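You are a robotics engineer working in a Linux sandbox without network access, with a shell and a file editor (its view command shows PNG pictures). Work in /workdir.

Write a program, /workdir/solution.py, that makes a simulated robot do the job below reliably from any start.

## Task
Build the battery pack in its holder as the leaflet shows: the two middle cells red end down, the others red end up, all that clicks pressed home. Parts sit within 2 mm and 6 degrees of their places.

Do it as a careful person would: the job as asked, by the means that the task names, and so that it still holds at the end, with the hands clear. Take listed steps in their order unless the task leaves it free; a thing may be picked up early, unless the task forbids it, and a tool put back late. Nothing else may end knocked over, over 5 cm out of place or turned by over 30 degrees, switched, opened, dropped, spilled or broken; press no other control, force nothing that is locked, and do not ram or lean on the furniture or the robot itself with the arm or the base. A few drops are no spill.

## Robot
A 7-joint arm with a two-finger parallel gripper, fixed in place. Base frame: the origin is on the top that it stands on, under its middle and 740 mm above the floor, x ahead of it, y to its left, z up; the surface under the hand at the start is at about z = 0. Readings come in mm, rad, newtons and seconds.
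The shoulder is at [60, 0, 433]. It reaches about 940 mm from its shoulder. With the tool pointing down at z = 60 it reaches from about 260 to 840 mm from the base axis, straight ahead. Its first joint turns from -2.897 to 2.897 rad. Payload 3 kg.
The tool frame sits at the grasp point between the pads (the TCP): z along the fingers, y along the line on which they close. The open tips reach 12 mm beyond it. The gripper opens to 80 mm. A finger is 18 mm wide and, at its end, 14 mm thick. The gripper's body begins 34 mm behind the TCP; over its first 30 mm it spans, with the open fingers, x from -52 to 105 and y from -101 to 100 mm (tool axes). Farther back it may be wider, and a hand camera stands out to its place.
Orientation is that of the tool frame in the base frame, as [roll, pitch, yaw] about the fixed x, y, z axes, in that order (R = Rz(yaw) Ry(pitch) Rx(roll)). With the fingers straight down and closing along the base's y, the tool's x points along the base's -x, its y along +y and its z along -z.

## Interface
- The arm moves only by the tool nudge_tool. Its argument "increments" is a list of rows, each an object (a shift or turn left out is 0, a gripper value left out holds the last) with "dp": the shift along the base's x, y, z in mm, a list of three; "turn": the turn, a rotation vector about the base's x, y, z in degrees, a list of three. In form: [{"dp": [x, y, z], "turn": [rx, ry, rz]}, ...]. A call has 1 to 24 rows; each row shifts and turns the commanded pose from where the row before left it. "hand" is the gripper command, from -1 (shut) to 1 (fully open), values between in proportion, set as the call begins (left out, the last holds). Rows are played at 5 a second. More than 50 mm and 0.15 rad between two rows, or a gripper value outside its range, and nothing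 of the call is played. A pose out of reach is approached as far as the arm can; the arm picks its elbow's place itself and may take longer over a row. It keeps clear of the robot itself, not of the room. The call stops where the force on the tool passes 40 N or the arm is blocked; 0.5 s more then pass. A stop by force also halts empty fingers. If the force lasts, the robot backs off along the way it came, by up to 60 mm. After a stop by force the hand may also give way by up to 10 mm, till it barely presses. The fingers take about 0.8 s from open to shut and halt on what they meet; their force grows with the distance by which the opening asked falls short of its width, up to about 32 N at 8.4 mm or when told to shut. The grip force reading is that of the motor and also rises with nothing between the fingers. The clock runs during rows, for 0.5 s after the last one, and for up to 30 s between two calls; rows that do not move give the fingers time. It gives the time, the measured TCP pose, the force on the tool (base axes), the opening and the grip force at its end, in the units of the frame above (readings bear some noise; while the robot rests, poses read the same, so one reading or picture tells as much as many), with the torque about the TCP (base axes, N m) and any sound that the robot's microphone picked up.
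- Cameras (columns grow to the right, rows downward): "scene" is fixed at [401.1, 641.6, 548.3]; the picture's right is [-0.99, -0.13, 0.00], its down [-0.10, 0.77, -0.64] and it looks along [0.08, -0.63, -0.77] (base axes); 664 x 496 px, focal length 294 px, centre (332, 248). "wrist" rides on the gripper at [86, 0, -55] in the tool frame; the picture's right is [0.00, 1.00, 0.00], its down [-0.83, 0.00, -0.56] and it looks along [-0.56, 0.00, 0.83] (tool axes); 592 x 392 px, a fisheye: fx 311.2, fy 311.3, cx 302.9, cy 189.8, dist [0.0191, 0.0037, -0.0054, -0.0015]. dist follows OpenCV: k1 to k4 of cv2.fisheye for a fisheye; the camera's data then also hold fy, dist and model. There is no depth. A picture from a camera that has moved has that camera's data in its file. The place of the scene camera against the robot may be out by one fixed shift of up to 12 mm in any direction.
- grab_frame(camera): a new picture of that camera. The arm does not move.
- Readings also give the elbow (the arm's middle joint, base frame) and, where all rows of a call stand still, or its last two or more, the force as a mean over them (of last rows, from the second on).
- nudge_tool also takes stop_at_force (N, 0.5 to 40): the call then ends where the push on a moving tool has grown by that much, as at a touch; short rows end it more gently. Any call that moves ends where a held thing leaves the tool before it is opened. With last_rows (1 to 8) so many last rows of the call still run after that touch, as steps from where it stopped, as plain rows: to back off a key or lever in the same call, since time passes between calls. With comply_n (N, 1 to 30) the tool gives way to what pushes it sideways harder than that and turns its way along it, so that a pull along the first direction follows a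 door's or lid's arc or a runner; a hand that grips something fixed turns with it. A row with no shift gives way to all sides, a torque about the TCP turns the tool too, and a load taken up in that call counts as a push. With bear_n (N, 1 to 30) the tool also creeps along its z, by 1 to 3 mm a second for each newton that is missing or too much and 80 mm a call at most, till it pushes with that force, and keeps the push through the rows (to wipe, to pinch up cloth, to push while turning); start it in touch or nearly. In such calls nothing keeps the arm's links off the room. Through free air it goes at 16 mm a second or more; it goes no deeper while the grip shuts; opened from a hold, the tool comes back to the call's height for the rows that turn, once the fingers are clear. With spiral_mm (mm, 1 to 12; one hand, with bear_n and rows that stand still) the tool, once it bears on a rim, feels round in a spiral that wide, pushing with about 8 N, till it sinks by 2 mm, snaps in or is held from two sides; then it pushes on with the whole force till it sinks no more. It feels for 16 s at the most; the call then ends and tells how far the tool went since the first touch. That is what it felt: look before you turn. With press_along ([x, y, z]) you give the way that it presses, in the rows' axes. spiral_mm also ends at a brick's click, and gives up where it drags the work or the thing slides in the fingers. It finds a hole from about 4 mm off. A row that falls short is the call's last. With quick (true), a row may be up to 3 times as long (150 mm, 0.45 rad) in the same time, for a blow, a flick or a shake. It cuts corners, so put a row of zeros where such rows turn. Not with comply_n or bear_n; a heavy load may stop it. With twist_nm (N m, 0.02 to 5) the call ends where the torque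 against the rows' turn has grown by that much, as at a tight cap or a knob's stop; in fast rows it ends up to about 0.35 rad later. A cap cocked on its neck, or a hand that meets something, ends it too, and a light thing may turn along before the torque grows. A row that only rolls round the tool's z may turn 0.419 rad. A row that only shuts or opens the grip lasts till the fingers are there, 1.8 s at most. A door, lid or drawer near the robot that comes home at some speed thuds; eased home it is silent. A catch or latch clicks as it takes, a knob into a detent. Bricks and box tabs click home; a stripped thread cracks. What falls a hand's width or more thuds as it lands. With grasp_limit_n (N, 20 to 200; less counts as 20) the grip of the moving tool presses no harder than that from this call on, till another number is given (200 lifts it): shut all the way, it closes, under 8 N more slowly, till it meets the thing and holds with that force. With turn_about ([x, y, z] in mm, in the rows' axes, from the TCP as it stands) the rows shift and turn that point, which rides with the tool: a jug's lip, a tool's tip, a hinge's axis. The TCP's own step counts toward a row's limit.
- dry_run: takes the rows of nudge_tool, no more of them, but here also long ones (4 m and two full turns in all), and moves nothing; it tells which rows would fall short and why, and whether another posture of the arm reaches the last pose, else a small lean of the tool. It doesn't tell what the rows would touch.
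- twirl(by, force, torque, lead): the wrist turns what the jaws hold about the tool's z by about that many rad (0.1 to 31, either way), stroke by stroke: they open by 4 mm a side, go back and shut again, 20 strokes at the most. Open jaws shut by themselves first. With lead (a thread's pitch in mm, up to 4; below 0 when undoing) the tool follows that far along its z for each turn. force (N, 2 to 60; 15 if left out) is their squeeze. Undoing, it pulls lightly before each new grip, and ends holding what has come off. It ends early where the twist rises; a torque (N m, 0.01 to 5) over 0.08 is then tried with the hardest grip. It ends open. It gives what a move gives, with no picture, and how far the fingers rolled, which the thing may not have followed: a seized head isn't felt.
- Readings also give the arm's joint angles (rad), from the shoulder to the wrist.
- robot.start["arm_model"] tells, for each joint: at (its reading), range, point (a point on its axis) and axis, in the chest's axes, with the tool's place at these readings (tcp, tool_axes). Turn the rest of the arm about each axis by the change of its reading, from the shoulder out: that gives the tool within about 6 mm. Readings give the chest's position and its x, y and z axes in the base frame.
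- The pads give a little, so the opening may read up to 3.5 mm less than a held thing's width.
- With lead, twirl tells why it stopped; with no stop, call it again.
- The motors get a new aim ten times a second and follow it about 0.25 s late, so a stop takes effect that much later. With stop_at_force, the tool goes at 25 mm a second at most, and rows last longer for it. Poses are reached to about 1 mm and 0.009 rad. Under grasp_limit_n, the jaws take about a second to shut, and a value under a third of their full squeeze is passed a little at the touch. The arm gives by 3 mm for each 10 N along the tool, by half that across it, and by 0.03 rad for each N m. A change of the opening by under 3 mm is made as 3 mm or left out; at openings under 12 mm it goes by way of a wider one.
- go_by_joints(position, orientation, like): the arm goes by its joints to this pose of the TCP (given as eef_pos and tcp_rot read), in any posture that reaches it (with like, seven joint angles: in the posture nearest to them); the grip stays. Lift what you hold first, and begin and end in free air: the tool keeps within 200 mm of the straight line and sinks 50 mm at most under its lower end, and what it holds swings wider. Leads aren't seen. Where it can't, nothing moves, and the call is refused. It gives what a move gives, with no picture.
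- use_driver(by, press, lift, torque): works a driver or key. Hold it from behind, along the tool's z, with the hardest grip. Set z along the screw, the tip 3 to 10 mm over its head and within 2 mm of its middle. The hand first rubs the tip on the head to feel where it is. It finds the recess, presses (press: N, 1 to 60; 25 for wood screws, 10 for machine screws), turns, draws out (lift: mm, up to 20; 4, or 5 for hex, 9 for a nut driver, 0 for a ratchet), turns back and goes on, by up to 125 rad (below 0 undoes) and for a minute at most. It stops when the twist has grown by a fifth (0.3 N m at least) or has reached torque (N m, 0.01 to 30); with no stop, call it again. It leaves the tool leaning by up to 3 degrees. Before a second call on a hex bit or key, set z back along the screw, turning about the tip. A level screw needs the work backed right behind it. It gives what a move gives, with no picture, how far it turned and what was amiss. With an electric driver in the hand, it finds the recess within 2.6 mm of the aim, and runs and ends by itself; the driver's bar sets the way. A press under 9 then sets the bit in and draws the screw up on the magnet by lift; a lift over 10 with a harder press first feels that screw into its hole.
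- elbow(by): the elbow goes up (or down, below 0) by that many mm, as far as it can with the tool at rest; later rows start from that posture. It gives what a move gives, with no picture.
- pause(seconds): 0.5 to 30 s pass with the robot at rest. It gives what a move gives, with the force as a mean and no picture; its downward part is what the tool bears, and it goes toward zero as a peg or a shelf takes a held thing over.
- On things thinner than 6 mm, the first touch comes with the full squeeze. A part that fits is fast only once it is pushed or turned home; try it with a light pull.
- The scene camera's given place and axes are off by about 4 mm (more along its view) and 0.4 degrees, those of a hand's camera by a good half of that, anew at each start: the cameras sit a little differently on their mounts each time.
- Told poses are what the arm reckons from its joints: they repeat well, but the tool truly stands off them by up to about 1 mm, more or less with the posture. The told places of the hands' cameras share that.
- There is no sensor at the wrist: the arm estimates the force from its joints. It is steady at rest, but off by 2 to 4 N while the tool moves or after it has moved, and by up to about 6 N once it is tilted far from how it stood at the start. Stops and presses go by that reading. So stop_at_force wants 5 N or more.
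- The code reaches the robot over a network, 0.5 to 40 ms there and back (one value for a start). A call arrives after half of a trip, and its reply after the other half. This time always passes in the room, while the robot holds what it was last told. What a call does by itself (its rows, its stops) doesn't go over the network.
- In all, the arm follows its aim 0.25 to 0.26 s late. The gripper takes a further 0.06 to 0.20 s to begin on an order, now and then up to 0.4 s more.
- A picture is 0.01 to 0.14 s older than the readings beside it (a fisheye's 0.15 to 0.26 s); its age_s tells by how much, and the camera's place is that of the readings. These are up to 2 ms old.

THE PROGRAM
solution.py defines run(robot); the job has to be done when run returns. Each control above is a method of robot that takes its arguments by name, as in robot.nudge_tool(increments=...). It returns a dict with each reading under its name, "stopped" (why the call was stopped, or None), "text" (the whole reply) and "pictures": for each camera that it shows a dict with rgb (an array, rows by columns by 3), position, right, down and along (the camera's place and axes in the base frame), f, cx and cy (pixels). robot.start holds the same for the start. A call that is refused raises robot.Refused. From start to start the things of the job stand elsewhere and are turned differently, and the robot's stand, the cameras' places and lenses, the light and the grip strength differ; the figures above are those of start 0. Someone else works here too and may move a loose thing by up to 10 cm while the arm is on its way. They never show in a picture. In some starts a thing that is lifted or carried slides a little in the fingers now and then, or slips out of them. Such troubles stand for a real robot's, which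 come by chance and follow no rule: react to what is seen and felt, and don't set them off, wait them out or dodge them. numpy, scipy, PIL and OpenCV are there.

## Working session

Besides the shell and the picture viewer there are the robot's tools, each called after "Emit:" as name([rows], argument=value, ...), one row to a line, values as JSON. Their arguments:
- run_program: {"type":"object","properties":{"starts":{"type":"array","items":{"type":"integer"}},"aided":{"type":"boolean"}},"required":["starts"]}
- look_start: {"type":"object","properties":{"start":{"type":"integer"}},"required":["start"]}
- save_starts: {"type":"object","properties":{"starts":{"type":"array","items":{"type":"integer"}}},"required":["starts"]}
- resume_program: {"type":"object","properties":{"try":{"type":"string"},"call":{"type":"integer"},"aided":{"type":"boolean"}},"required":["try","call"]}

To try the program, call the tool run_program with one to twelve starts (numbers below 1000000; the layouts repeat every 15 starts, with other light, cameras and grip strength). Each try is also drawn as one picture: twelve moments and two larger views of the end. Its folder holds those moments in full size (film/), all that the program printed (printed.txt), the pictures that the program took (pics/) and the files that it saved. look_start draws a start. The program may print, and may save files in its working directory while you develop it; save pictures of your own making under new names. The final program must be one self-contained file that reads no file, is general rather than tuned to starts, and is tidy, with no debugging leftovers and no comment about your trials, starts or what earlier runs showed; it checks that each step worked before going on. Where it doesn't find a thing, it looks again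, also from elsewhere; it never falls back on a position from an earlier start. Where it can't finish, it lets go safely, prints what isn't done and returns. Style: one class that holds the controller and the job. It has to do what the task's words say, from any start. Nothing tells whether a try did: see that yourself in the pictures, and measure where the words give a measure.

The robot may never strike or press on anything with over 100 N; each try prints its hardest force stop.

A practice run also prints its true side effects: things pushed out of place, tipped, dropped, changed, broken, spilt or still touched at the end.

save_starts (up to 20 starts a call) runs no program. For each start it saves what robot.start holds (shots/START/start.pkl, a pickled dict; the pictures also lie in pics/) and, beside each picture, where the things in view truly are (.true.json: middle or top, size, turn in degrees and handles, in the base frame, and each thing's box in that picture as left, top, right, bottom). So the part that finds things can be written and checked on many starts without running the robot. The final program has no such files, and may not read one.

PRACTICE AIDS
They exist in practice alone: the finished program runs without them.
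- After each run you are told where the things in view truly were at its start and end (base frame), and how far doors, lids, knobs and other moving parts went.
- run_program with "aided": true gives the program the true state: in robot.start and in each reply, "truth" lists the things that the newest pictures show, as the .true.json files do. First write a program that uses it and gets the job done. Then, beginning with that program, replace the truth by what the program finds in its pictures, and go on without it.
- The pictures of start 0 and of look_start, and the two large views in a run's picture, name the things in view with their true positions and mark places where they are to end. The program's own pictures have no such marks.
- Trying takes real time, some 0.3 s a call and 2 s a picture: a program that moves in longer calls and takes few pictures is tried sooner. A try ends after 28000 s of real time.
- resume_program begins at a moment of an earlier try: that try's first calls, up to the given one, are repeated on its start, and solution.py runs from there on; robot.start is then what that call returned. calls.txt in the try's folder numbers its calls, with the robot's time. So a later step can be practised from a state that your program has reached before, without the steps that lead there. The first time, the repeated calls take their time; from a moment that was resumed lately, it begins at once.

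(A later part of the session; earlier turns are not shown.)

```bash
cd /workdir; cat src/60_builder.py
```

```text
# ---------------------------------------------------------------- the controller and the job

class PackBuilder:
    """Finds the parts with the wrist camera and builds the pack from them, checking each step."""

    def __init__(self, robot):
        self.robot, self.arm, self.rng = robot, make_arm(robot.start), np.random.default_rng(0)
        self.mount, self.gains, self.held, self.bench, self.failures = np.eye(4), np.ones(3), None, 0., 0
        self.clicked = False   # whether the part of the present step was heard to go home
        self.things = [SimpleNamespace(name=name, shape=SHAPES[name], T=None, last=None, sure=True,
                                       loose=name not in FURNITURE) for name in SEARCH_ORDER]
        self.holder, self.leaflet = self.named("holder")[0], self.named("leaflet")[0]
        self.named("plinth")[0].T = np.eye(4)
        self.read(robot.start)
        self.aim = self.tcp

    def named(self, name):
        return [thing for thing in self.things if thing.name == name]

    def known(self, *without):
        return [t for t in self.things if t.T is not None and not any(t is other for other in without)]

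    def loose(self, *without):
        return [thing for thing in self.known(*without) if thing.loose]

    def scenery(self, *without):
        return [(thing.shape, thing.T) for thing in self.known(*without)]

    # ------------------------------------------------------------ moving

    def read(self, reply):
        self.reply, self.q, self.opening = reply, np.array(reply["joint angles"]), reply["gripper_width"]
        self.tcp = pose(Rotation.from_euler("xyz", reply["tcp_rot"]).as_matrix(), reply["eef_pos"])
        self.force, heard = np.array(reply["ft_force"]), str(reply.get("heard"))
        if "snap" in heard or "pop" in heard:
            self.clicked = heard.rfind("snap") > heard.rfind("pop")
        if self.held:
            self.held.T = self.tcp @ self.held.in_hand

    def call(self, control, **arguments):
        """Works a control of the robot; tells why it stopped early, if it did."""
        self.read(getattr(self.robot, control)(**arguments))
        thing, stopped = self.held, self.reply["stopped"]
        if thing and (self.opening < .3 * thing.width or "left the tool" in (stopped or "")):
            self.held, self.aim = None, self.tcp
            self.forget(thing)
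            raise RuntimeError(f"the {thing.name} slipped out of the fingers")
        return stopped

    def slide(self, T, speed=150, **options):
        """Goes to a pose in a straight line; tells whether nothing stopped it."""
        shift, spin = T[:3, 3] - self.aim[:3, 3], np.degrees(rotvec(T[:3, :3] @ self.aim[:3, :3].T))
        count = int(max(norm(shift) / (speed / 5), norm(spin) / 6)) + 1
        rows = [{"dp": (shift / count).tolist(), "turn": (spin / count).tolist()}] * count
        stopped = any(self.call("nudge_tool", increments=rows[i:i + 24], **options) for i in range(0, count, 24))
        way = unit(shift)
        self.aim = shifted(T, way * (way @ (self.tcp[:3, 3] - T[:3, 3]))) if stopped else T
        return not stopped

    def grip(self, opening):
        """Sets the fingers' opening; tells whether nothing stopped them."""
        stopped = self.call("nudge_tool", increments=[{"dp": [0, 0, 0]}] * 3, hand=min(opening, 80) / 40 - 1)
        if "force" in (stopped or ""):
            self.aim = self.tcp
        return not stopped

    def hand(self):
        return hand_shape(round(self.opening), round(self.opening))

    def obstacles(self, around, *without, reach=330):
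        """Surface points of the known things near a place."""
        points = np.vstack([apply(T, shape.skin) for shape, T in self.scenery(self.held, *without)])
        return points[norm(points[:, :2] - around[:2], axis=1) < reach]

    def reach(self, poses, seed=None):
        """Joint angles for poses, and whether the arm gets there clear of the leaflet and the wall."""
        q, good = inverse(self.arm, poses, seed)
        return q, good & self.arm_clear(q)

    def arm_clear(self, q, margin=10):
        """Whether the arm keeps off the wall, the leaflet, the plinth and what stands on the bench."""
        if self.holder.T is None:
            return np.ones(len(q), bool)
        tool, joints, _ = forward(self.arm, q)
        elbow, wrist, tip = joints[:, 3], joints[:, 5], tool[:, :3, 3]
        balls = np.stack([elbow, (elbow + wrist) / 2, (elbow + 3 * wrist) / 4, wrist, tip - 200 * tool[:, :3, 2], tip], 1)
        near = apply(inv(self.holder.T), balls)
        good = (near[..., 1] < WALL - 100 - margin).all(1)
        good &= (near[:, :5, 2] > np.where(norm(near[:, :5, :2], axis=2) < 120, 180, 115) + margin).all(1)
        for thing in self.leaflet, self.named("plinth")[0]:
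            if thing.T is not None:
                good &= (distance(thing.shape, apply(inv(thing.T), balls[:, 2:5])) > 70 + margin).all(1)
        return good

    def room(self, poses, most, floor=0):
        """How near the hand and what it holds come to the bench or to other things, at each pose."""
        points = self.obstacles(poses[len(poses) // 2, :3, 3], reach=2000)
        bodies = [(self.hand(), poses)] + ([(self.held.shape, poses @ self.held.in_hand)] if self.held else [])
        points = points[points[:, 2] > min(bottom(shape, at).min() for shape, at in bodies) - most]
        return np.min([np.minimum(clearance(shape, at, points, most), bottom(shape, at) - floor) for shape, at in bodies], 0)

    def travel(self, T, detour=True):
        """Goes to a pose in free air by the joints, rising and keeping off the plinth as far as is needed."""
        (goal,), _ = inverse(self.arm, T[None])
        least = 18. if self.held or norm((T - self.tcp)[:2, 3]) < 40 else 80.
        tightest = min(self.room(np.array([self.tcp, T]), 6.).min() - 1.5, 3)
        for out, height in grid([0, 60], [0, 60, 90, 120, 150, 190, 230, 280, 340, 420]):
            ends = np.array([shifted(P, Z * max(height - P[2, 3], 0) + X * out * (P[0, 3] < 330)) for P in (self.tcp, T)])
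            (up, over), _ = inverse(self.arm, ends, np.array([self.q, goal]))
            path = np.linspace(up, over, int(abs(over - up).max() / .04) + 3)
            lifts = np.vstack([np.linspace(self.q, up, 8), np.linspace(over, goal, 8)])
            if (self.arm_clear(path, 0).all() and self.room(forward(self.arm, path)[0], 18., least - 18).min() >= 18
                    and self.room(forward(self.arm, lifts)[0], 6.).min() >= tightest):
                legs = int((abs(over - up) / ([.8] * 6 + [2.4])).max()) + 1
                stops = [up, *np.linspace(up, over, legs + 1)[1:], goal]
                if all(self.swing(q) for q, before in zip(stops, [self.q] + stops) if abs(q - before).max() > .004):
                    return
        if not detour:
            raise RuntimeError("no free way was found for the arm")
        self.travel(pose(tool_turn(0), (450, 0, 400)), False)
        self.travel(T, False)

    def swing(self, q):
        """Goes to a posture; tells whether the robot agreed to."""
        T = forward(self.arm, q[None])[0][0]
        try:
            stopped = self.call("go_by_joints", position=T[:3, 3].tolist(), like=q.tolist(),
                                orientation=Rotation.from_matrix(T[:3, :3]).as_euler("xyz").tolist())
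        except self.robot.Refused:
            return angle(T, self.aim) < 20 and self.slide(T, 25, stop_at_force=10)
        self.aim = self.tcp if stopped else T
        if stopped:
            raise RuntimeError(f"the arm was stopped on its way: {stopped}")
        return True

    # ------------------------------------------------------------ looking

    def look(self):
        self.call("pause", seconds=.5)
        picture = self.robot.grab_frame(camera="wrist")["pictures"]["wrist"]
        return make_view(picture, self.mount, self.gains, (self.hand(), self.tcp))

    def look_at(self, point, distance, heading=None, tilt=-10, unlike=None, side=None):
        """A picture of a point from about this distance, heading and tilt, from unlike another view, or from a side."""
        radial = np.degrees(np.arctan2(point[1], point[0] - 60))
        turns, tilts, ranges = grid(np.arange(-150, 181, 30), np.arange(-58, 39, 12), [1, 1.25, 1.6]).T
        R = np.array([tool_turn(radial + a, b) for a, b in zip(turns, tilts)])
        eyes = point - R @ SIGHT * distance * ranges[:, None]
        poses, ways = np.array([pose(r, eye - r @ CAMERA) for r, eye in zip(R, eyes)]), unit(eyes - point)
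        q, good = self.reach(poses)
        good &= self.room(poses, 30.) >= 30
        cost = abs(tilts - tilt) / 20 + 4 * ranges + abs(q - self.q).sum(1) / 3 + 100 * ~good
        for shape, T in self.scenery():
            if shape.radius > 30 and overlap(SHAPES["cap"], pose(p=point), [(shape, T)]) < 1:
                cost += 6 * (cast(shape, T, point, ways)[0] < distance)
        if heading is not None:
            cost += abs(turns - heading) / 10
        if unlike:
            cost += 15 * np.maximum(ways @ unit(unlike.T[:3, 3] - point) - .75, 0)
        if side is not None:
            cost += 20 * np.maximum(.65 - ways @ side, 0)
        if cost.min() < 100:
            self.travel(poses[cost.argmin()])
        return self.look()

    def look_twice(self, point, distance=185, tilt=-10, side=None):
        first = self.look_at(point, distance, tilt=tilt, side=side)
        return [first, self.look_at(point, distance, tilt=tilt, unlike=first)]

    def forget(self, thing):
        if thing.T is not None:
            thing.T, thing.last, thing.sure = None, apply(thing.T, thing.shape.middle), False

    def find(self, name, views, around=None):
        """Searches views for the missing things of a name; one that got lost may lie any way up."""
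        shape = SHAPES[name]
        for _ in range(3):
            missing, others = [thing for thing in self.named(name) if thing.T is None], self.scenery()
            if not missing:
                return
            before, usual = len(missing), all(thing.sure for thing in missing)
            backdrops, groups, results = [backdrop(view, others) for view in views], 6 if name == "holder" else 1, []
            for rests in filter(None, (RESTS[name][:1], [] if usual else RESTS[name][1:])):
                guesses = candidates(shape, rests, self.places(shape, around), backdrops, groups * (2 * before + 1))
                for k in range(groups):
                    results += refine(shape, guesses[k::groups], backdrops, others, self.rng, None, name in LEANING or not usual)
            filled = [(FILLED_SLEEVE, thing.T) for thing in self.loose() if thing.name == "sleeve"]
            for score, T in sorted(results, key=lambda result: -result[0]):
                if missing and score > LEAST.get(name, .4) and overlap(shape, T, self.scenery() + filled) < 8:
                    missing.pop().T = T
            if len(missing) == before:
                return

    def places(self, shape, around=None):
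        """A grid of the places, on the bench and on the pack, where a shape may lie."""
        gap = np.clip(np.sort(shape.high - shape.low)[1] / 3.5, 5, 18)
        if self.holder.T is None:
            places = grid(np.arange(0, 850, gap), np.arange(-800, 800, gap), [0])
            return places[abs(norm(places, axis=1) - 550) < 270]
        places = apply(self.holder.T, grid(np.arange(-600, 600, gap), np.arange(-240, 330, gap), [0]))
        for thing in self.known():
            if thing.name in ("plinth", "leaflet", "bin"):
                places = places[distance(thing.shape, apply(inv(thing.T), places + 80 * Z)) > 0]
        pack = np.vstack([apply(t.T, t.shape.skin) for t in self.known() if not t.loose and t.shape.radius < 80])
        tops = places[norm(places - self.holder.T[:3, 3], axis=1) < 50]
        tops[:, 2] = [pack[norm(pack[:, :2] - top[:2], axis=1) < 8, 2].max(initial=0) for top in tops]
        places = np.vstack([places, tops[tops[:, 2] > 14]])
        return places if around is None else places[norm((places - around)[:, :2], axis=1) < 190]

    def find_holder(self):
        """Finds the holder and the leaflet behind it, and calibrates the camera on the holder."""
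        self.slide(shifted(self.tcp, Z * max(400 - self.tcp[2, 3], 0)))
        views = []
        for headings, tilt in ((60, 0, -60), -8), ((-90, -30, 30, 90), -20):
            if self.holder.T is None:
                for heading in headings:
                    self.travel(pose(tool_turn(heading, tilt), (430, 0, 430)))
                    views.append(self.look())
                self.balance(views)
                self.find("holder", views)
        if self.holder.T is None:
            raise RuntimeError("the holder was not found")
        middle = self.holder.T[:3, 3]
        views.append(self.look_at(apply(self.holder.T, (0, 120, 0)), 480, tilt=-34))
        self.leaflet.T, self.named("bin")[0].T = find_leaflet(self.holder.T, views), self.holder.T
        for heading, tilt, distance in (90, 2, 230), (90, -34, 240), (0, -34, 240), (0, 2, 230), (-90, -34, 240), (-90, 2, 230):
            views.append(self.look_at(middle, distance, heading, tilt))
        self.mount, self.holder.T = calibrate(self.holder.shape, self.holder.T, views)
        self.bench = self.holder.T[2, 3]
        self.balance(views)
        self.leaflet.T = find_leaflet(self.holder.T, views)

    def balance(self, views):
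        """Takes the colour cast out of these and all later views, by the holder's white or else by what is brightest."""
        if self.holder.T is None:
            pixels = np.vstack([view.rgb.reshape(-1, 3) for view in views])
            whites, usual = pixels[pixels.min(1) >= np.percentile(pixels.min(1), 98)], [.983, 1, .984]
        else:
            spots = apply(self.holder.T, grid([-57, -50, 50, 57], range(-25, 26, 5), [10]))
            whites, usual = np.vstack([lookup(view.rgb, project(view, spots)) for view in views]), [.963, 1, 1.033]
        gains = np.clip(usual / np.median((whites + 1) / (whites[:, 1:2] + 1), 0), .8, 1.25)
        self.gains = self.gains * gains
        for view in views:
            recolour(view, gains)

    def survey(self, close=False):
        """Searches pictures of the whole bench for all that is missing or no longer where it was."""
        xs, ys = (range(-400, 401, 200), (-150, 10, 170)) if close else (range(-375, 376, 250), (-95, 115))
        spots = [(x, y, 0) for k, x in enumerate(xs) for y in ys[::SIDES[k % 2]]]
        spots = apply(self.holder.T, spots + self.rng.uniform(-30, 30, (len(spots), 3)) * [close, close, 0])
        views = [self.look_at(spot, 330 if close else 400, tilt=-28) for spot in spots]
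        for thing in self.loose():
            others = self.scenery(thing)
            near = nearest_views([backdrop(view, others) for view in views], apply(thing.T, thing.shape.middle), 3)
            if quality(thing.shape, thing.T, near, others) < .6 * LEAST.get(thing.name, .4):
< truncated lines 258-475 >
... thing.in_hand[1, 3] = inv(plan.G)[1, 3]
        self.slide(shifted(self.aim, Z * 25), 50)

    def pinch(self, thing, plan):
        """Shuts the fingers, lightly on what is soft; tells whether they hold the thing."""
        if thing.name in SOFT:
            self.grip(plan.width - 3)
            self.call("pause", seconds=1.5)
            return self.reply["gripper_force"] > 1.5
        return self.grip(0) and max(plan.width - 4 if plan.square else .3 * plan.width, 1) < self.opening < plan.width + 2

    def back_off(self, by=40):
        self.slide(shifted(self.aim @ pose(p=-Z * 5), Z * by), 80)

    def let_go(self, gap=5):
        thing, self.held = self.held, None
        self.grip(max(self.opening + 2 * gap + 1 + 3 * (thing.name in SOFT), 14))

    def check_hold(self, view):
        """Measures how the held thing sits between the pads, as it was or slid and swung; gives how far it has moved."""
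        thing, others, pads = self.held, self.scenery(self.held), self.tcp[:3, 1]
        axes, pivot = np.c_[unit(np.cross(pads, Z)), pads, Z], apply(inv(thing.in_hand), 5 * Z)
        still = fit(thing.shape, thing.T, [view], others, thing.T, [.5, 1, .1, .3, .3, .5], (4, 2), view.T[:3, :3])
        slid = fit(thing.shape, thing.T, [view], others, thing.T, [.6, .4, 3.5, .5, 4, 1], (28, 12, 5, 2), axes, pivot)
        support = [edge_support(thing.shape, T, [view], others) for T in (still, slid)]
        T = slid if support[1] > support[0] + .08 else still
        moved = norm(np.cross(apply(T - thing.T, thing.shape.middle), pads))
        thing.T, thing.in_hand = T, inv(self.tcp) @ T
        return moved

    def put_down(self, place):
        """Sets the held thing down."""
        thing = self.held
        self.travel(shifted(place, Z * 30) @ inv(thing.in_hand))
        self.check_hold(self.look())
        goal = place @ inv(thing.in_hand)
        if self.slide(shifted(goal, Z * 15), 25, stop_at_force=7):
            self.slide(shifted(goal, -Z * 2), 6, stop_at_force=5)
        self.let_go()
        self.back_off()

    def line_up(self, task, seat):
        """Measures the held part and what it goes onto in one picture; gives the tool's pose at the seat."""
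        view = self.look()
        moved = self.check_hold(view)
        twisted = task.name not in SOFT and abs(self.opening - self.held.width) > 2.5
        if twisted or (task.name in TIGHT and moved > .8):
            raise RuntimeError(f"the {self.held.name} has moved in the fingers")
        bases = [thing for thing in self.known() if thing.name in task.bases]
        moves = [fit(base.shape, base.T, [view], self.scenery(base), base.T, [1, 1, .2, .1, .1, .5], (8, 4, 2))
                 @ inv(base.T) @ seat for base in bases]
        seen = pose(Rotation.from_matrix([T[:3, :3] for T in moves]).mean().as_matrix(), np.mean(moves, 0)[:3, 3])
        return seen @ inv(self.held.in_hand)

    def push(self, goal, force):
        """Pushes straight down in small steps, till the part clicks or the force is reached."""
        start, idle = self.tcp[:3, 3], self.force
        for _ in range(30):
            drift = self.tcp[:3, 3] - start - (self.force - idle) / STIFFNESS
            if (self.clicked or self.force[2] > force or self.tcp[2, 3] < goal[2, 3] - 3
                    or not self.slide(shifted(self.aim, -.7 * drift * [1, 1, 0] - 1.2 * Z), 10)):
                return

    def sink(self, task, goal):
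        """Lowers the held part into its seat, feeling for the way where it meets a rim; tells whether it went in."""
        depth = goal[2, 3] + task.early + min(task.entry / 2, 3) + task.snaps
        self.slide(shifted(goal, Z * (task.early or -3)), 6, stop_at_force=8)
        for feel in False, True:
            if feel:
                self.call("nudge_tool", increments=[{"dp": [0, 0, 0]}] * 3, bear_n=10, spiral_mm=3, press_along=[0, 0, -1])
                self.aim = self.tcp
            if task.name in TIGHT:
                self.push(goal, 27)
                self.slide(self.tcp, 25)
            if self.tcp[2, 3] < depth or self.clicked:
                return True
        return False

    def insert(self, task, seat):
        """Brings the held part over its seat, lines it up by sight, sets it in and lets go."""
        thing = self.held
        for _ in range(3):
            self.travel(shifted(seat, Z * (task.entry + 25)) @ inv(thing.in_hand))
            lags = [self.tcp - self.aim]
            for above, speed in (6, 25), (3, 15):
                goal = self.line_up(task, seat)
                self.slide(shifted(goal, Z * (task.entry + above)), speed, stop_at_force=7)
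                lags.append(self.tcp - self.aim)
            if self.sink(task, shifted(goal, -np.mean(lags, 0)[:3, 3] * [.8, .8, 0])):
                self.let_go(3)
                self.back_off()
                thing.T = seat
                return
            self.slide(shifted(goal, Z * (task.entry + 22)), 40)
        raise RuntimeError(f"the {thing.name} would not go in")

    def press(self, thing, task, seat):
        """Pushes a part down with the fingertips; gives how far above its seat it ends."""
        seat, hand = shifted(seat, (thing.T - seat)[:3, 3] * [1, 1, 0]), hand_shape(task.spread, task.spread)
        own, rest = apply(seat, thing.shape.skin), self.obstacles(seat[:3, 3], thing)
        spots = apply(seat, grid(np.arange(-36, 37, 2), [0], [0]))
        poses = np.array([pose(self.holder.T[:3, :3] @ tool_turn(yaw), spot) for spot in spots for yaw in (0, 180, 90, -90)])
        for P in poses:
            under = abs(apply(inv(P), own)[:, :2]) - [0, task.spread / 2]
            P[2, 3] = own[((under >= 0) & (under < [7, 11])).all(1), 2].max(initial=0) + 12.3
        q, good = self.reach(poses)
        good &= (clearance(hand, shifted(poses, Z * .8), rest) > 0) & (poses[:, 2, 3] > 13)
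        if not good.any():
            raise RuntimeError(f"the fingertips can't get at the {thing.name}")
        cost = norm((poses - seat)[:, :2, 3], axis=1) + abs(q[:, 6] - self.q[6]) / 3 + 1e3 * ~good
        goal = poses[np.argmin(cost + 2 * (abs(poses[:, :3, 1] @ seat[:3, 1]) < .5))]
        proud = max((thing.T - seat)[2, 3], 0)
        self.grip(task.spread)
        self.travel(shifted(goal, Z * (proud + 25)))
        if self.slide(shifted(goal, Z * (proud + 5)), 25, stop_at_force=7):
            self.slide(shifted(goal, -Z * 3), 6, stop_at_force=6)
        self.push(goal, 31 if task.snaps else 20)
        left = self.tcp[2, 3] - goal[2, 3]
        self.slide(shifted(goal, Z * (proud + 30)), 60)
        self.grip(50)
        return left

    # ------------------------------------------------------------ the job

    def shift(self, thing, task=None, keep_off=()):
        """Puts a thing down at a free place, or else moves one that is in its way."""
        for ways in pinches, corner_pinches:
            plan = self.plan_shift(thing, task if ways is pinches else None, keep_off, (), ways)
            if plan:
                self.pick(thing, plan)
                return self.put_down(plan.place)
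            if len(keep_off) < 4 and self.make_way(
                    thing, self.plan_shift(thing, None, keep_off, self.movable(thing), ways), keep_off):
                return
        if not self.tip_out(thing):
            raise RuntimeError(f"no way was found to take the {thing.name}")

    def movable(self, thing):
        """The loose things that this one doesn't lie on."""
        return [other for other in self.loose(thing) if not lies_on(thing, other)]

    def make_way(self, thing, plan, keep_off=()):
        """Moves a thing that is in the way of a plan; tells whether there was one."""
        blockers = self.in_the_way(thing, plan) if plan else []
        if blockers:
            blocker = max(blockers, key=lambda other: apply(other.T, other.shape.skin)[:, 2].max())
            self.locate(blocker)
            self.shift(blocker, None, [thing, *(keep_off or [self.holder])])
        return bool(blockers)

    def tip_out(self, thing):
        """Tips the foot, if a thing lies in it, till that slides out low over a free place; tells whether it did."""
        foot = self.named("foot")[0]
        if thing is foot or not foot.loose or foot.T is None or not lies_on(thing, foot):
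            return False
        self.locate(foot)
        for plan in self.handlings(foot, -1, True):
            for on_edge in self.free_places(foot, plan, [self.holder]):
                tool = on_edge @ plan.G
                tools = shifted(tool, Z * (100 - tool[2, 3])) @ np.array([pose(turn(Y, 25 * side)) for side in SIDES])
                tipped, ready = sorted(tools, key=lambda T: (T @ inv(plan.G))[2, 2])
                if self.reach(tools)[1].all() and self.room(tools, 20.).min() >= 20:
                    self.pick(foot, plan)
                    self.forget(thing)
                    thing.last = on_edge[:3, 3]
                    self.travel(ready)
                    self.slide(tipped)
                    self.call("pause", seconds=1)
                    self.put_down(foot.origin)
                    return True
        return False

    def lay_aside(self, thing):
        """Takes a part off whatever it lies on."""
        for _ in range(8):
            self.locate(thing)
            if not self.lies_high(thing):
                return
            self.shift(thing, None, [self.holder, SimpleNamespace(T=thing.T)])
        raise RuntimeError(f"the {thing.name} could not be laid aside")

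    def uncover(self):
        """Takes flat parts off whatever they lie on, and looks for what they hid."""
        leaning = [thing for thing in self.things if thing.name in LEANING]
        if any(thing.T is None for thing in leaning):
            self.survey(close=True)
        for thing in leaning:
            if thing.T is None or self.lies_high(thing):
                self.lay_aside(thing)
        for close in False, True:
            if any(thing.T is None for thing in self.things):
                self.survey(close)

    def lies_high(self, thing):
        return (bottom(thing.shape, thing.T) > 4 or (abs(thing.T[2, :3]).max() < .994 and not is_round(thing.shape))
                or any(lies_on(thing, other) for other in self.known(thing)))

    def nearest_seat(self, thing, task):
        """The one of a step's seats that a part is turned most like, and how far it is beside, above and turned from it."""
        seats = [self.holder.T @ task.seat @ pose(turn(Z, yaw)) for yaw in task.yaws]
        seat = min(seats, key=lambda seat: angle(seat, thing.T))
        off = apply(thing.T, thing.shape.middle) - apply(seat, thing.shape.middle)
        lean = np.degrees(np.arccos(min(seat[:3, 2] @ thing.T[:3, 2], 1)))
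        return seat, norm(off[:2]), off[2], lean if is_round(thing.shape) else angle(seat, thing.T)

    def inspect(self, thing):
        """Measures a part that should be in its seat, from two sides."""
        shape, others = thing.shape, self.scenery(thing)
        views = self.look_twice(apply(thing.T, shape.middle) + Z * .4 * (shape.high - shape.low)[2])
        T = fit(shape, thing.T, views, others, thing.T, [1, 1, 2, 1.5, 1.5, 1.5], (10, 5, 2))
        score = quality(shape, T, [backdrop(view, others) for view in views], others)
        if score > .8 * LEAST.get(thing.name, .4):
            thing.T = T
        else:
            self.locate(thing)

    def settle(self, thing, task):
        """Whether a part is home, after pressing it if it has to click or stands proud."""
        seat, beside, above, turned = self.nearest_seat(thing, task)
        if not self.clicked:
            if beside > 4 or turned > 7 or above > max(task.early + 2, .7 * task.entry + task.snaps):
                return False
            if task.snaps or above > 1.2:
                if self.press(thing, task, seat) > (.6 if task.snaps else 1.2) and not self.clicked:
                    self.inspect(thing)
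                    return False
        thing.T, thing.loose = seat, False
        return True

    def choose(self, task):
        """The part for a step: a lost one first, else the one that is nearest to going in."""
        def cost(thing):
            if thing.T is None:
                return -1e4
            beside = self.nearest_seat(thing, task)[1]
            return abs(norm(thing.T[:3, 3]) - 540) - 500 * thing.T[2, 2] * task.seat[2, 2] - 2000 * (beside < 80)
        return min([thing for thing in self.named(task.name) if thing.loose], key=cost)

    def do(self, task):
        """Carries out a step of the leaflet."""
        for _ in range(8):
            thing = self.choose(task)
            self.locate(thing)
            for other in self.loose(thing):
                if norm((other.T - self.holder.T)[:2, 3]) < 50 or (other.name in LEANING and lies_on(other, thing)):
                    self.lay_aside(other)
                    self.locate(thing)
            if self.settle(thing, task):
                return
            plan = self.plan_insertion(thing, task)
            if plan:
                self.pick(thing, plan)
                self.insert(task, plan.place)
                self.inspect(thing)
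                if self.settle(thing, task):
                    return
            elif not self.make_way(thing, self.plan_insertion(thing, task, self.movable(thing))):
                self.shift(thing, task)
        raise RuntimeError(f"the {task.name} is not in its place")

    def recover(self):
        """Puts back what is held and lifts the hand clear."""
        try:
            if self.held:
                self.put_down(self.held.origin)
        except RuntimeError:
            if self.held:
                self.let_go()
        self.slide(shifted(self.aim, Z * max(150 - self.aim[2, 3], 0)), 80)

    def persist(self, action, *arguments):
        """Tries something till it works; where it keeps failing, the bench is looked over anew."""
        for self.failures in range(12):
            try:
                if self.failures in (3, 6, 9) and self.holder.T is not None:
                    self.survey()
                return action(*arguments)
            except (RuntimeError, ValueError, self.robot.Refused) as trouble:
                failure = trouble
                self.recover()
        raise RuntimeError(failure)

    def build(self):
        """The whole job."""
        left = list(STEPS)
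        try:
            for action in self.find_holder, self.survey, self.uncover:
                self.persist(action)
            while left:
                self.clicked = False
                self.persist(self.do, left[0])
                left.pop(0)
            print("The pack is built.")
        except RuntimeError as trouble:
            self.recover()
            print(f"Stopped, as {trouble}. Not done: {', '.join(task.name for task in left)}.")
        self.slide(shifted(self.aim, Z * max(250 - self.aim[2, 3], 0)))


def run(robot):
    PackBuilder(robot).build()
```

Emit:
run_program(starts=[75,76,78,80,81,82,83,84,85,86,87,88], aided=true)

```text
start 75: the program ran to its end; ended at 1413 s after 1003 calls; force stops 0; side effects: none; picture: runs/033_start75/film.png
truly, at the start (base frame, mm): pack foot middle [352.0, 339.0, 6.0], turned -97.0 degrees; lower cell spacer middle [408.0, 38.0, 10.0], turned 15.0 degrees; lithium cell middle [862.0, 174.0, 33.0], turned -168.0 degrees; lithium cell middle [786.0, -3.0, 33.0], turned 28.0 degrees; lithium cell middle [777.0, 173.0, 37.0], turned 146.0 degrees; lithium cell middle [615.0, 65.0, 33.0], turned 169.0 degrees; lithium cell middle [432.0, 339.0, 33.0], turned 39.0 degrees; lithium cell middle [747.0, 43.0, 33.0], turned -130.0 degrees; upper cell spacer middle [131.0, 317.0, 7.0], turned -93.0 degrees; wide bus plate middle [573.0, 369.0, 8.0], turned -78.0 degrees; narrow bus plate middle [488.0, 106.0, 8.0], turned 104.0 degrees; insulating plate middle [814.0, 277.0, 18.0], turned 174.0 degrees; protection board middle [472.0, 197.0, 14.0], turned 32.0 degrees; red fuse middle [566.0, 278.0, 3.0], turned 165.0 degrees; charge indicator middle [704.0, 35.0, 7.0], turned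 -36.0 degrees; pack sleeve middle [225.0, 161.0, 28.0], turned 151.0 degrees
truly, at the end (base frame, mm): pack foot middle [550.0, 196.0, 15.0], turned -180.0 degrees; pack sleeve middle [550.0, 196.0, 58.0], turned -1.0 degrees; pack lid middle [550.0, 196.0, 106.0], turned 179.0 degrees; dust cap middle [550.0, 196.0, 122.0], turned 35.0 degrees; parts board middle [755.0, 283.0, 8.0], turned 174.0 degrees; cell board middle [777.0, 147.0, 8.0], turned 180.0 degrees; leaflet middle [492.0, -153.0, 133.0], turned -174.0 degrees
The pack is built. | END calls 1003 real 2150 wait 1408 sim 1413

start 76: the program ran to its end; ended at 1637 s after 1132 calls; force stops 0; side effects: none; picture: runs/033_start76/film.png
truly, at the start (base frame, mm): pack foot middle [628.0, -116.0, 6.0], turned 77.0 degrees; lower cell spacer middle [725.0, 196.0, 10.0], turned 10.0 degrees; lithium cell middle [236.0, 83.0, 37.0], turned 47.0 degrees; lithium cell middle [271.0, 254.0, 33.0], turned 156.0 degrees; lithium cell middle [282.0, 97.0, 37.0], turned -17.0 degrees; lithium cell middle [267.0, 146.0, 37.0], turned -7.0 degrees; lithium cell middle [423.0, -80.0, 33.0], turned -41.0 degrees; lithium cell middle [467.0, 173.0, 33.0], turned 16.0 degrees; upper cell spacer middle [877.0, 122.0, 7.0], turned -14.0 degrees; wide bus plate middle [512.0, -116.0, 8.0], turned -157.0 degrees; narrow bus plate middle [797.0, -28.0, 8.0], turned -49.0 degrees; insulating plate middle [225.0, -3.0, 18.0], turned -1.0 degrees; protection board middle [468.0, 59.0, 21.0], turned 170.0 degrees; red fuse middle [587.0, -13.0, 3.0], turned -18.0 degrees; charge indicator middle [393.0, 267.0, 7.0], turned 112.0 degrees; pack sleeve middle [567.0, 174.0, 28.0], turned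 -39.0 degrees
truly, at the end (base frame, mm): pack foot middle [500.0, 55.0, 15.0], turned 180.0 degrees; pack sleeve middle [500.0, 55.0, 58.0], turned 179.0 degrees; pack lid middle [500.0, 55.0, 106.0], turned -1.0 degrees; dust cap middle [500.0, 55.0, 122.0], turned 41.0 degrees; parts board middle [284.0, -5.0, 8.0], turned -1.0 degrees; cell board middle [274.0, 122.0, 8.0], turned 17.0 degrees; leaflet middle [503.0, 402.0, 133.0], turned 1.0 degrees
The pack is built. | END calls 1132 real 2507 wait 1660 sim 1637

start 78: the program ran to its end; ended at 1715 s after 1173 calls; force stops 0; side effects: none; picture: runs/033_start78/film.png
truly, at the start (base frame, mm): pack foot middle [430.0, 286.0, 6.0], turned 76.0 degrees; lower cell spacer middle [323.0, 362.0, 10.0], turned -170.0 degrees; lithium cell middle [885.0, 100.0, 33.0], turned -148.0 degrees; lithium cell middle [676.0, -32.0, 33.0], turned -98.0 degrees; lithium cell middle [659.0, 151.0, 33.0], turned 43.0 degrees; lithium cell middle [745.0, 104.0, 37.0], turned 156.0 degrees; lithium cell middle [566.0, 87.0, 33.0], turned 50.0 degrees; lithium cell middle [609.0, 68.0, 33.0], turned -77.0 degrees; upper cell spacer middle [175.0, 334.0, 7.0], turned 15.0 degrees; wide bus plate middle [572.0, 342.0, 8.0], turned -149.0 degrees; narrow bus plate middle [317.0, 207.0, 8.0], turned -70.0 degrees; insulating plate middle [812.0, 287.0, 18.0], turned -168.0 degrees; protection board middle [414.0, 287.0, 15.0], turned -148.0 degrees; red fuse middle [454.0, 68.0, 14.0], turned -54.0 degrees; charge indicator middle [569.0, 42.0, 7.0], turned 65.0 degrees; pack sleeve middle [231.0, 36.0, 28.0], turned -98.0 degrees
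truly, at the end (base frame, mm): pack foot middle [550.0, 195.0, 15.0], turned 180.0 degrees; pack sleeve middle [550.0, 195.0, 58.0], turned 1.0 degrees; pack lid middle [550.0, 195.0, 106.0], turned 1.0 degrees; dust cap middle [550.0, 195.0, 122.0], turned 147.0 degrees; cell board middle [745.0, 130.0, 8.0], turned 180.0 degrees; parts board middle [754.0, 275.0, 8.0], turned -168.0 degrees; leaflet middle [419.0, -126.0, 133.0], turned 180.0 degrees
The pack is built. | END calls 1173 real 2866 wait 1992 sim 1715

start 80: the program ran to its end; ended at 1801 s after 1270 calls; force stops 0; side effects: none; picture: runs/033_start80/film.png
truly, at the start (base frame, mm): pack foot middle [680.0, -171.0, 6.0], turned 169.0 degrees; lower cell spacer middle [413.0, -155.0, 10.0], turned -54.0 degrees; lithium cell middle [761.0, -466.0, 33.0], turned -99.0 degrees; lithium cell middle [499.0, -453.0, 33.0], turned -106.0 degrees; lithium cell middle [647.0, -313.0, 33.0], turned 130.0 degrees; lithium cell middle [549.0, -530.0, 33.0], turned -129.0 degrees; lithium cell middle [581.0, -196.0, 33.0], turned 107.0 degrees; lithium cell middle [383.0, -267.0, 33.0], turned -73.0 degrees; upper cell spacer middle [283.0, 95.0, 7.0], turned 139.0 degrees; wide bus plate middle [231.0, -140.0, 8.0], turned -46.0 degrees; narrow bus plate middle [539.0, -88.0, 8.0], turned 18.0 degrees; insulating plate middle [815.0, -351.0, 18.0], turned 135.0 degrees; protection board middle [465.0, -357.0, 5.0], turned 16.0 degrees; red fuse middle [468.0, -226.0, 13.0], turned 113.0 degrees; charge indicator middle [658.0, -553.0, 7.0], turned 179.0 degrees; pack sleeve middle [272.0, -58.0, 28.0], turned 155.0 degrees
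truly, at the end (base frame, mm): pack foot middle [527.0, -251.0, 15.0], turned -45.0 degrees; pack sleeve middle [527.0, -251.0, 58.0], turned -45.0 degrees; pack lid middle [527.0, -251.0, 106.0], turned 135.0 degrees; dust cap middle [527.0, -251.0, 122.0], turned 86.0 degrees; cell board middle [619.0, -435.0, 8.0], turned 135.0 degrees; parts board middle [774.0, -310.0, 8.0], turned 135.0 degrees; leaflet middle [261.0, -459.0, 133.0], turned 130.0 degrees
The pack is built. | END calls 1270 real 2681 wait 1771 sim 1801

start 81: the program ran to its end; ended at 1736 s after 1206 calls; force stops 0; side effects: none; picture: runs/033_start81/film.png
truly, at the start (base frame, mm): pack foot middle [651.0, -42.0, 6.0], turned -30.0 degrees; lower cell spacer middle [548.0, -99.0, 10.0], turned -27.0 degrees; lithium cell middle [292.0, -136.0, 33.0], turned 109.0 degrees; lithium cell middle [209.0, 245.0, 33.0], turned 30.0 degrees; lithium cell middle [332.0, -131.0, 33.0], turned -62.0 degrees; lithium cell middle [325.0, 228.0, 33.0], turned 109.0 degrees; lithium cell middle [451.0, -76.0, 33.0], turned 8.0 degrees; lithium cell middle [394.0, 223.0, 33.0], turned -82.0 degrees; upper cell spacer middle [878.0, 153.0, 7.0], turned -142.0 degrees; wide bus plate middle [560.0, 168.0, 8.0], turned 62.0 degrees; narrow bus plate middle [464.0, 141.0, 8.0], turned 16.0 degrees; insulating plate middle [228.0, -7.0, 18.0], turned 3.0 degrees; protection board middle [580.0, 204.0, 6.0], turned -117.0 degrees; red fuse middle [647.0, -61.0, 11.0], turned 60.0 degrees; charge indicator middle [195.0, 95.0, 7.0], turned 41.0 degrees; pack sleeve middle [876.0, -45.0, 28.0], turned -176.0 degrees
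truly, at the end (base frame, mm): pack foot middle [500.0, 55.0, 15.0], turned 180.0 degrees; pack sleeve middle [500.0, 55.0, 58.0], turned 180.0 degrees; pack lid middle [500.0, 55.0, 106.0], turned 0.0 degrees; dust cap middle [500.0, 55.0, 122.0], turned -38.0 degrees; cell board middle [305.0, 120.0, 8.0], turned 0.0 degrees; parts board middle [287.0, -3.0, 8.0], turned 3.0 degrees; leaflet middle [427.0, 402.0, 133.0], turned 4.0 degrees
The pack is built. | END calls 1206 real 2496 wait 1611 sim 1736

start 82: the program ran to its end; ended at 1705 s after 1168 calls; force stops 0; side effects: none; picture: runs/033_start82/film.png
truly, at the start (base frame, mm): pack foot middle [550.0, 51.0, 6.0], turned -93.0 degrees; lower cell spacer middle [242.0, 16.0, 10.0], turned -53.0 degrees; lithium cell middle [818.0, -131.0, 33.0], turned -51.0 degrees; lithium cell middle [907.0, -96.0, 33.0], turned 129.0 degrees; lithium cell middle [707.0, -160.0, 37.0], turned 140.0 degrees; lithium cell middle [701.0, -212.0, 37.0], turned 150.0 degrees; lithium cell middle [542.0, -239.0, 33.0], turned -124.0 degrees; lithium cell middle [738.0, -284.0, 33.0], turned 61.0 degrees; upper cell spacer middle [137.0, -205.0, 7.0], turned 50.0 degrees; wide bus plate middle [439.0, -194.0, 8.0], turned 114.0 degrees; narrow bus plate middle [442.0, 45.0, 8.0], turned -46.0 degrees; insulating plate middle [809.0, -40.0, 18.0], turned -180.0 degrees; protection board middle [579.0, 39.0, 16.0], turned -169.0 degrees; red fuse middle [551.0, -145.0, 13.0], turned -93.0 degrees; charge indicator middle [452.0, -47.0, 7.0], turned 103.0 degrees; pack sleeve middle [260.0, -154.0, 28.0], turned -174.0 degrees
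truly, at the end (base frame, mm): pack foot middle [550.0, -105.0, 15.0], turned 0.0 degrees; pack sleeve middle [550.0, -105.0, 58.0], turned 0.0 degrees; pack lid middle [550.0, -105.0, 106.0], turned 180.0 degrees; dust cap middle [550.0, -105.0, 122.0], turned -102.0 degrees; cell board middle [704.0, -186.0, 8.0], turned 174.0 degrees; parts board middle [750.0, -40.0, 8.0], turned -180.0 degrees; leaflet middle [590.0, -439.0, 133.0], turned -173.0 degrees
The pack is built. | END calls 1168 real 2483 wait 1597 sim 1705

start 83: the program did not end by itself; ended at 2768 s after 1900 calls; force stops 0; side effects: bp case on the floor; picture: runs/033_start83/film.png
truly, at the start (base frame, mm): pack foot middle [598.0, -502.0, 6.0], turned 97.0 degrees; lower cell spacer middle [776.0, -327.0, 10.0], turned 63.0 degrees; lithium cell middle [272.0, -121.0, 33.0], turned -15.0 degrees; lithium cell middle [405.0, -6.0, 33.0], turned -127.0 degrees; lithium cell middle [315.0, -104.0, 37.0], turned -77.0 degrees; lithium cell middle [350.0, -66.0, 37.0], turned -67.0 degrees; lithium cell middle [328.0, -414.0, 33.0], turned 50.0 degrees; lithium cell middle [486.0, -142.0, 33.0], turned 151.0 degrees; upper cell spacer middle [400.0, -432.0, 7.0], turned -133.0 degrees; wide bus plate middle [539.0, -286.0, 8.0], turned 17.0 degrees; narrow bus plate middle [419.0, -176.0, 8.0], turned -19.0 degrees; insulating plate middle [199.0, -142.0, 18.0], turned -45.0 degrees; protection board middle [348.0, -266.0, 13.0], turned -110.0 degrees; red fuse middle [290.0, -326.0, 3.0], turned -71.0 degrees; charge indicator middle [507.0, -449.0, 7.0], turned -99.0 degrees; pack sleeve middle [700.0, -553.0, 28.0], turned 35.0 degrees
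truly, at the end (base frame, mm): pack foot middle [428.0, -279.0, 15.0], turned 135.0 degrees; lower cell spacer middle [428.0, -279.0, 26.0], turned 135.0 degrees; lithium cell middle [452.0, -285.0, 48.0], turned -117.0 degrees; lithium cell middle [404.0, -272.0, 48.0], turned 159.0 degrees; lithium cell middle [435.0, -303.0, 48.0], turned 108.0 degrees; lithium cell middle [421.0, -255.0, 48.0], turned 156.0 degrees; lithium cell middle [420.0, -288.0, 48.0], turned 15.0 degrees; lithium cell middle [437.0, -270.0, 48.0], turned -55.0 degrees; upper cell spacer middle [428.0, -279.0, 79.0], turned -44.0 degrees; wide bus plate middle [421.0, -271.0, 91.0], turned -44.0 degrees; narrow bus plate middle [444.0, -294.0, 91.0], turned -44.0 degrees; insulating plate middle [428.0, -279.0, 87.0], turned -44.0 degrees; protection board middle [428.0, -279.0, 94.0], turned -44.0 degrees; red fuse middle [411.0, -262.0, 102.0], turned -45.0 degrees; charge indicator middle [432.0, -283.0, 98.0], turned -44.0 degrees; pack sleeve middle [-277.0, -238.0, -712.0], turned -31.0 degrees
Traceback (most recent call last):
  File "solution.py", line 892, in call
    self.read(getattr(self.robot, control)(**arguments))
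              ~~~~~~~~~~~~~~~~~~~~~~~~~~~~^^^^^^^^^^^^^
  File "solution.py", line 1643, in f
    if s.n>CFG.get('call',0)+int(CFG.get('cap',1900)) or t-T0>int(CFG.get('secs',5400)): raise KeyboardInterrupt
                                                                                         ^^^^^^^^^^^^^^^^^^^^^^^
KeyboardInterrupt
END calls 1901 real 3354 wait 2120 sim 2768

start 84: the program did not end by itself; ended at 2826 s after 1900 calls; force stops 0; side effects: none; picture: runs/033_start84/film.png
truly, at the start (base frame, mm): pack foot middle [442.0, 72.0, 6.0], turned -66.0 degrees; lower cell spacer middle [372.0, -34.0, 10.0], turned 16.0 degrees; lithium cell middle [695.0, -423.0, 33.0], turned -12.0 degrees; lithium cell middle [585.0, -573.0, 33.0], turned -150.0 degrees; lithium cell middle [594.0, -293.0, 33.0], turned -153.0 degrees; lithium cell middle [480.0, -396.0, 33.0], turned -74.0 degrees; lithium cell middle [511.0, -145.0, 33.0], turned 24.0 degrees; lithium cell middle [433.0, -320.0, 33.0], turned 35.0 degrees; upper cell spacer middle [284.0, 108.0, 7.0], turned -45.0 degrees; wide bus plate middle [247.0, -65.0, 8.0], turned 26.0 degrees; narrow bus plate middle [182.0, -34.0, 8.0], turned 142.0 degrees; insulating plate middle [774.0, -280.0, 18.0], turned 127.0 degrees; protection board middle [589.0, -154.0, 5.0], turned -54.0 degrees; red fuse middle [517.0, -264.0, 13.0], turned -89.0 degrees; charge indicator middle [381.0, -249.0, 7.0], turned -163.0 degrees; pack sleeve middle [317.0, -153.0, 28.0], turned -113.0 degrees
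truly, at the end (base frame, mm): pack foot middle [527.0, -251.0, 15.0], turned 135.0 degrees; pack sleeve middle [527.0, -251.0, 58.0], turned 135.0 degrees; pack lid middle [527.0, -251.0, 106.0], turned 135.0 degrees; parts board middle [738.0, -233.0, 8.0], turned 127.0 degrees; cell board middle [626.0, -436.0, 8.0], turned 133.0 degrees
Traceback (most recent call last):
  File "solution.py", line 990, in look
    picture = self.robot.grab_frame(camera="wrist")["pictures"]["wrist"]
              ~~~~~~~~~~~~~~~~~~~~~^^^^^^^^^^^^^^^^
  File "solution.py", line 1643, in f
    if s.n>CFG.get('call',0)+int(CFG.get('cap',1900)) or t-T0>int(CFG.get('secs',5400)): raise KeyboardInterrupt
                                                                                         ^^^^^^^^^^^^^^^^^^^^^^^
KeyboardInterrupt
END calls 1901 real 5315 wait 4312 sim 2826

start 85: the program ran to its end; ended at 1479 s after 1056 calls; force stops 0; side effects: none; picture: runs/033_start85/film.png
truly, at the start (base frame, mm): pack foot middle [334.0, -330.0, 6.0], turned -136.0 degrees; lower cell spacer middle [579.0, -423.0, 10.0], turned -23.0 degrees; lithium cell middle [296.0, -105.0, 37.0], turned -4.0 degrees; lithium cell middle [372.0, 55.0, 33.0], turned 130.0 degrees; lithium cell middle [336.0, -132.0, 37.0], turned -68.0 degrees; lithium cell middle [365.0, -89.0, 37.0], turned -58.0 degrees; lithium cell middle [225.0, -309.0, 33.0], turned -139.0 degrees; lithium cell middle [558.0, -267.0, 33.0], turned 128.0 degrees; upper cell spacer middle [451.0, -512.0, 7.0], turned 45.0 degrees; wide bus plate middle [466.0, -175.0, 8.0], turned 28.0 degrees; narrow bus plate middle [599.0, -334.0, 8.0], turned 48.0 degrees; insulating plate middle [154.0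, -138.0, 18.0], turned -43.0 degrees; protection board middle [330.0, -414.0, 5.0], turned -19.0 degrees; red fuse middle [383.0, -10.0, 3.0], turned 73.0 degrees; charge indicator middle [491.0, -407.0, 7.0], turned -128.0 degrees; pack sleeve middle [721.0, -378.0, 28.0], turned -141.0 degrees
truly, at the end (base frame, mm): pack foot middle [428.0, -280.0, 15.0], turned 135.0 degrees; pack sleeve middle [428.0, -280.0, 58.0], turned 135.0 degrees; pack lid middle [428.0, -280.0, 106.0], turned -45.0 degrees; dust cap middle [428.0, -280.0, 122.0], turned -70.0 degrees; cell board middle [350.0, -110.0, 8.0], turned -34.0 degrees; parts board middle [197.0, -178.0, 8.0], turned -43.0 degrees; leaflet middle [705.0, -81.0, 133.0], turned -37.0 degrees
The pack is built. | END calls 1056 real 2387 wait 1650 sim 1479

start 86: the program ran to its end; ended at 1576 s after 1119 calls; force stops 0; side effects: none; picture: runs/033_start86/film.png
truly, at the start (base frame, mm): pack foot middle [281.0, -85.0, 6.0], turned -140.0 degrees; lower cell spacer middle [533.0, -90.0, 10.0], turned 167.0 degrees; lithium cell middle [712.0, -505.0, 33.0], turned 4.0 degrees; lithium cell middle [622.0, -565.0, 33.0], turned 26.0 degrees; lithium cell middle [540.0, -334.0, 33.0], turned -151.0 degrees; lithium cell middle [450.0, -413.0, 33.0], turned 85.0 degrees; lithium cell middle [620.0, -238.0, 33.0], turned 8.0 degrees; lithium cell middle [363.0, -360.0, 33.0], turned 44.0 degrees; upper cell spacer middle [249.0, 150.0, 7.0], turned 132.0 degrees; wide bus plate middle [342.0, -186.0, 8.0], turned 12.0 degrees; narrow bus plate middle [697.0, -225.0, 8.0], turned 141.0 degrees; insulating plate middle [758.0, -423.0, 18.0], turned 136.0 degrees; protection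 board middle [431.0, -124.0, 5.0], turned 120.0 degrees; red fuse middle [492.0, -324.0, 3.0], turned -62.0 degrees; charge indicator middle [644.0, -132.0, 7.0], turned 103.0 degrees; pack sleeve middle [206.0, -171.0, 28.0], turned 94.0 degrees
truly, at the end (base frame, mm): pack foot middle [526.0, -251.0, 15.0], turned -45.0 degrees; pack sleeve middle [526.0, -251.0, 58.0], turned -45.0 degrees; pack lid middle [526.0, -251.0, 106.0], turned 135.0 degrees; dust cap middle [526.0, -251.0, 122.0], turned 48.0 degrees; cell board middle [619.0, -435.0, 8.0], turned 135.0 degrees; parts board middle [715.0, -382.0, 8.0], turned 136.0 degrees; leaflet middle [232.0, -440.0, 133.0], turned 134.0 degrees
The pack is built. | END calls 1119 real 2331 wait 1548 sim 1576

start 87: the program ran to its end; ended at 1604 s after 1132 calls; force stops 0; side effects: none; picture: runs/033_start87/film.png
truly, at the start (base frame, mm): pack foot middle [339.0, -22.0, 6.0], turned 49.0 degrees; lower cell spacer middle [615.0, -124.0, 10.0], turned -129.0 degrees; lithium cell middle [631.0, -566.0, 33.0], turned -160.0 degrees; lithium cell middle [698.0, -527.0, 33.0], turned 34.0 degrees; lithium cell middle [645.0, -249.0, 33.0], turned 50.0 degrees; lithium cell middle [531.0, -367.0, 33.0], turned 104.0 degrees; lithium cell middle [647.0, -192.0, 33.0], turned 166.0 degrees; lithium cell middle [490.0, -399.0, 33.0], turned 27.0 degrees; upper cell spacer middle [271.0, 99.0, 7.0], turned -54.0 degrees; wide bus plate middle [209.0, -97.0, 8.0], turned 89.0 degrees; narrow bus plate middle [442.0, -102.0, 8.0], turned -137.0 degrees; insulating plate middle [762.0, -414.0, 18.0], turned 136.0 degrees; protection board middle [567.0, -286.0, 19.0], turned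 -26.0 degrees; red fuse middle [761.0, -251.0, 3.0], turned -44.0 degrees; charge indicator middle [552.0, -160.0, 7.0], turned -103.0 degrees; pack sleeve middle [494.0, -41.0, 28.0], turned 147.0 degrees
truly, at the end (base frame, mm): pack foot middle [527.0, -251.0, 15.0], turned -45.0 degrees; pack sleeve middle [527.0, -251.0, 58.0], turned 135.0 degrees; pack lid middle [527.0, -251.0, 106.0], turned 135.0 degrees; dust cap middle [527.0, -251.0, 122.0], turned -151.0 degrees; cell board middle [619.0, -435.0, 8.0], turned 135.0 degrees; parts board middle [720.0, -372.0, 8.0], turned 136.0 degrees; leaflet middle [312.0, -511.0, 133.0], turned 151.0 degrees
The pack is built. | END calls 1132 real 2425 wait 1615 sim 1604

start 88: the program ran to its end; ended at 1666 s after 1142 calls; force stops 0; side effects: none; picture: runs/033_start88/film.png
truly, at the start (base frame, mm): pack foot middle [651.0, -582.0, 6.0], turned -151.0 degrees; lower cell spacer middle [546.0, -628.0, 10.0], turned -138.0 degrees; lithium cell middle [270.0, -122.0, 33.0], turned 81.0 degrees; lithium cell middle [335.0, 72.0, 33.0], turned 30.0 degrees; lithium cell middle [318.0, -114.0, 37.0], turned -79.0 degrees; lithium cell middle [381.0, -23.0, 33.0], turned -35.0 degrees; lithium cell middle [349.0, -439.0, 33.0], turned -127.0 degrees; lithium cell middle [491.0, -228.0, 33.0], turned -3.0 degrees; upper cell spacer middle [474.0, -424.0, 7.0], turned -122.0 degrees; wide bus plate middle [401.0, -386.0, 8.0], turned -95.0 degrees; narrow bus plate middle [711.0, -301.0, 8.0], turned 4.0 degrees; insulating plate middle [216.0, -172.0, 18.0], turned -58.0 degrees; protection board middle [517.0, -298.0, 10.0], turned 67.0 degrees; red fuse middle [333.0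, -284.0, 6.0], turned 5.0 degrees; charge indicator middle [475.0, -117.0, 7.0], turned 147.0 degrees; pack sleeve middle [659.0, -429.0, 28.0], turned 152.0 degrees
truly, at the end (base frame, mm): pack foot middle [428.0, -279.0, 15.0], turned 135.0 degrees; pack sleeve middle [428.0, -279.0, 58.0], turned -46.0 degrees; pack lid middle [428.0, -279.0, 106.0], turned 134.0 degrees; dust cap middle [428.0, -279.0, 122.0], turned -115.0 degrees; parts board middle [247.0, -222.0, 8.0], turned -58.0 degrees; cell board middle [336.0, -95.0, 8.0], turned -45.0 degrees; leaflet middle [695.0, -88.0, 133.0], turned -46.0 degrees
The pack is built. | END calls 1142 real 2528 wait 1667 sim 1666
```

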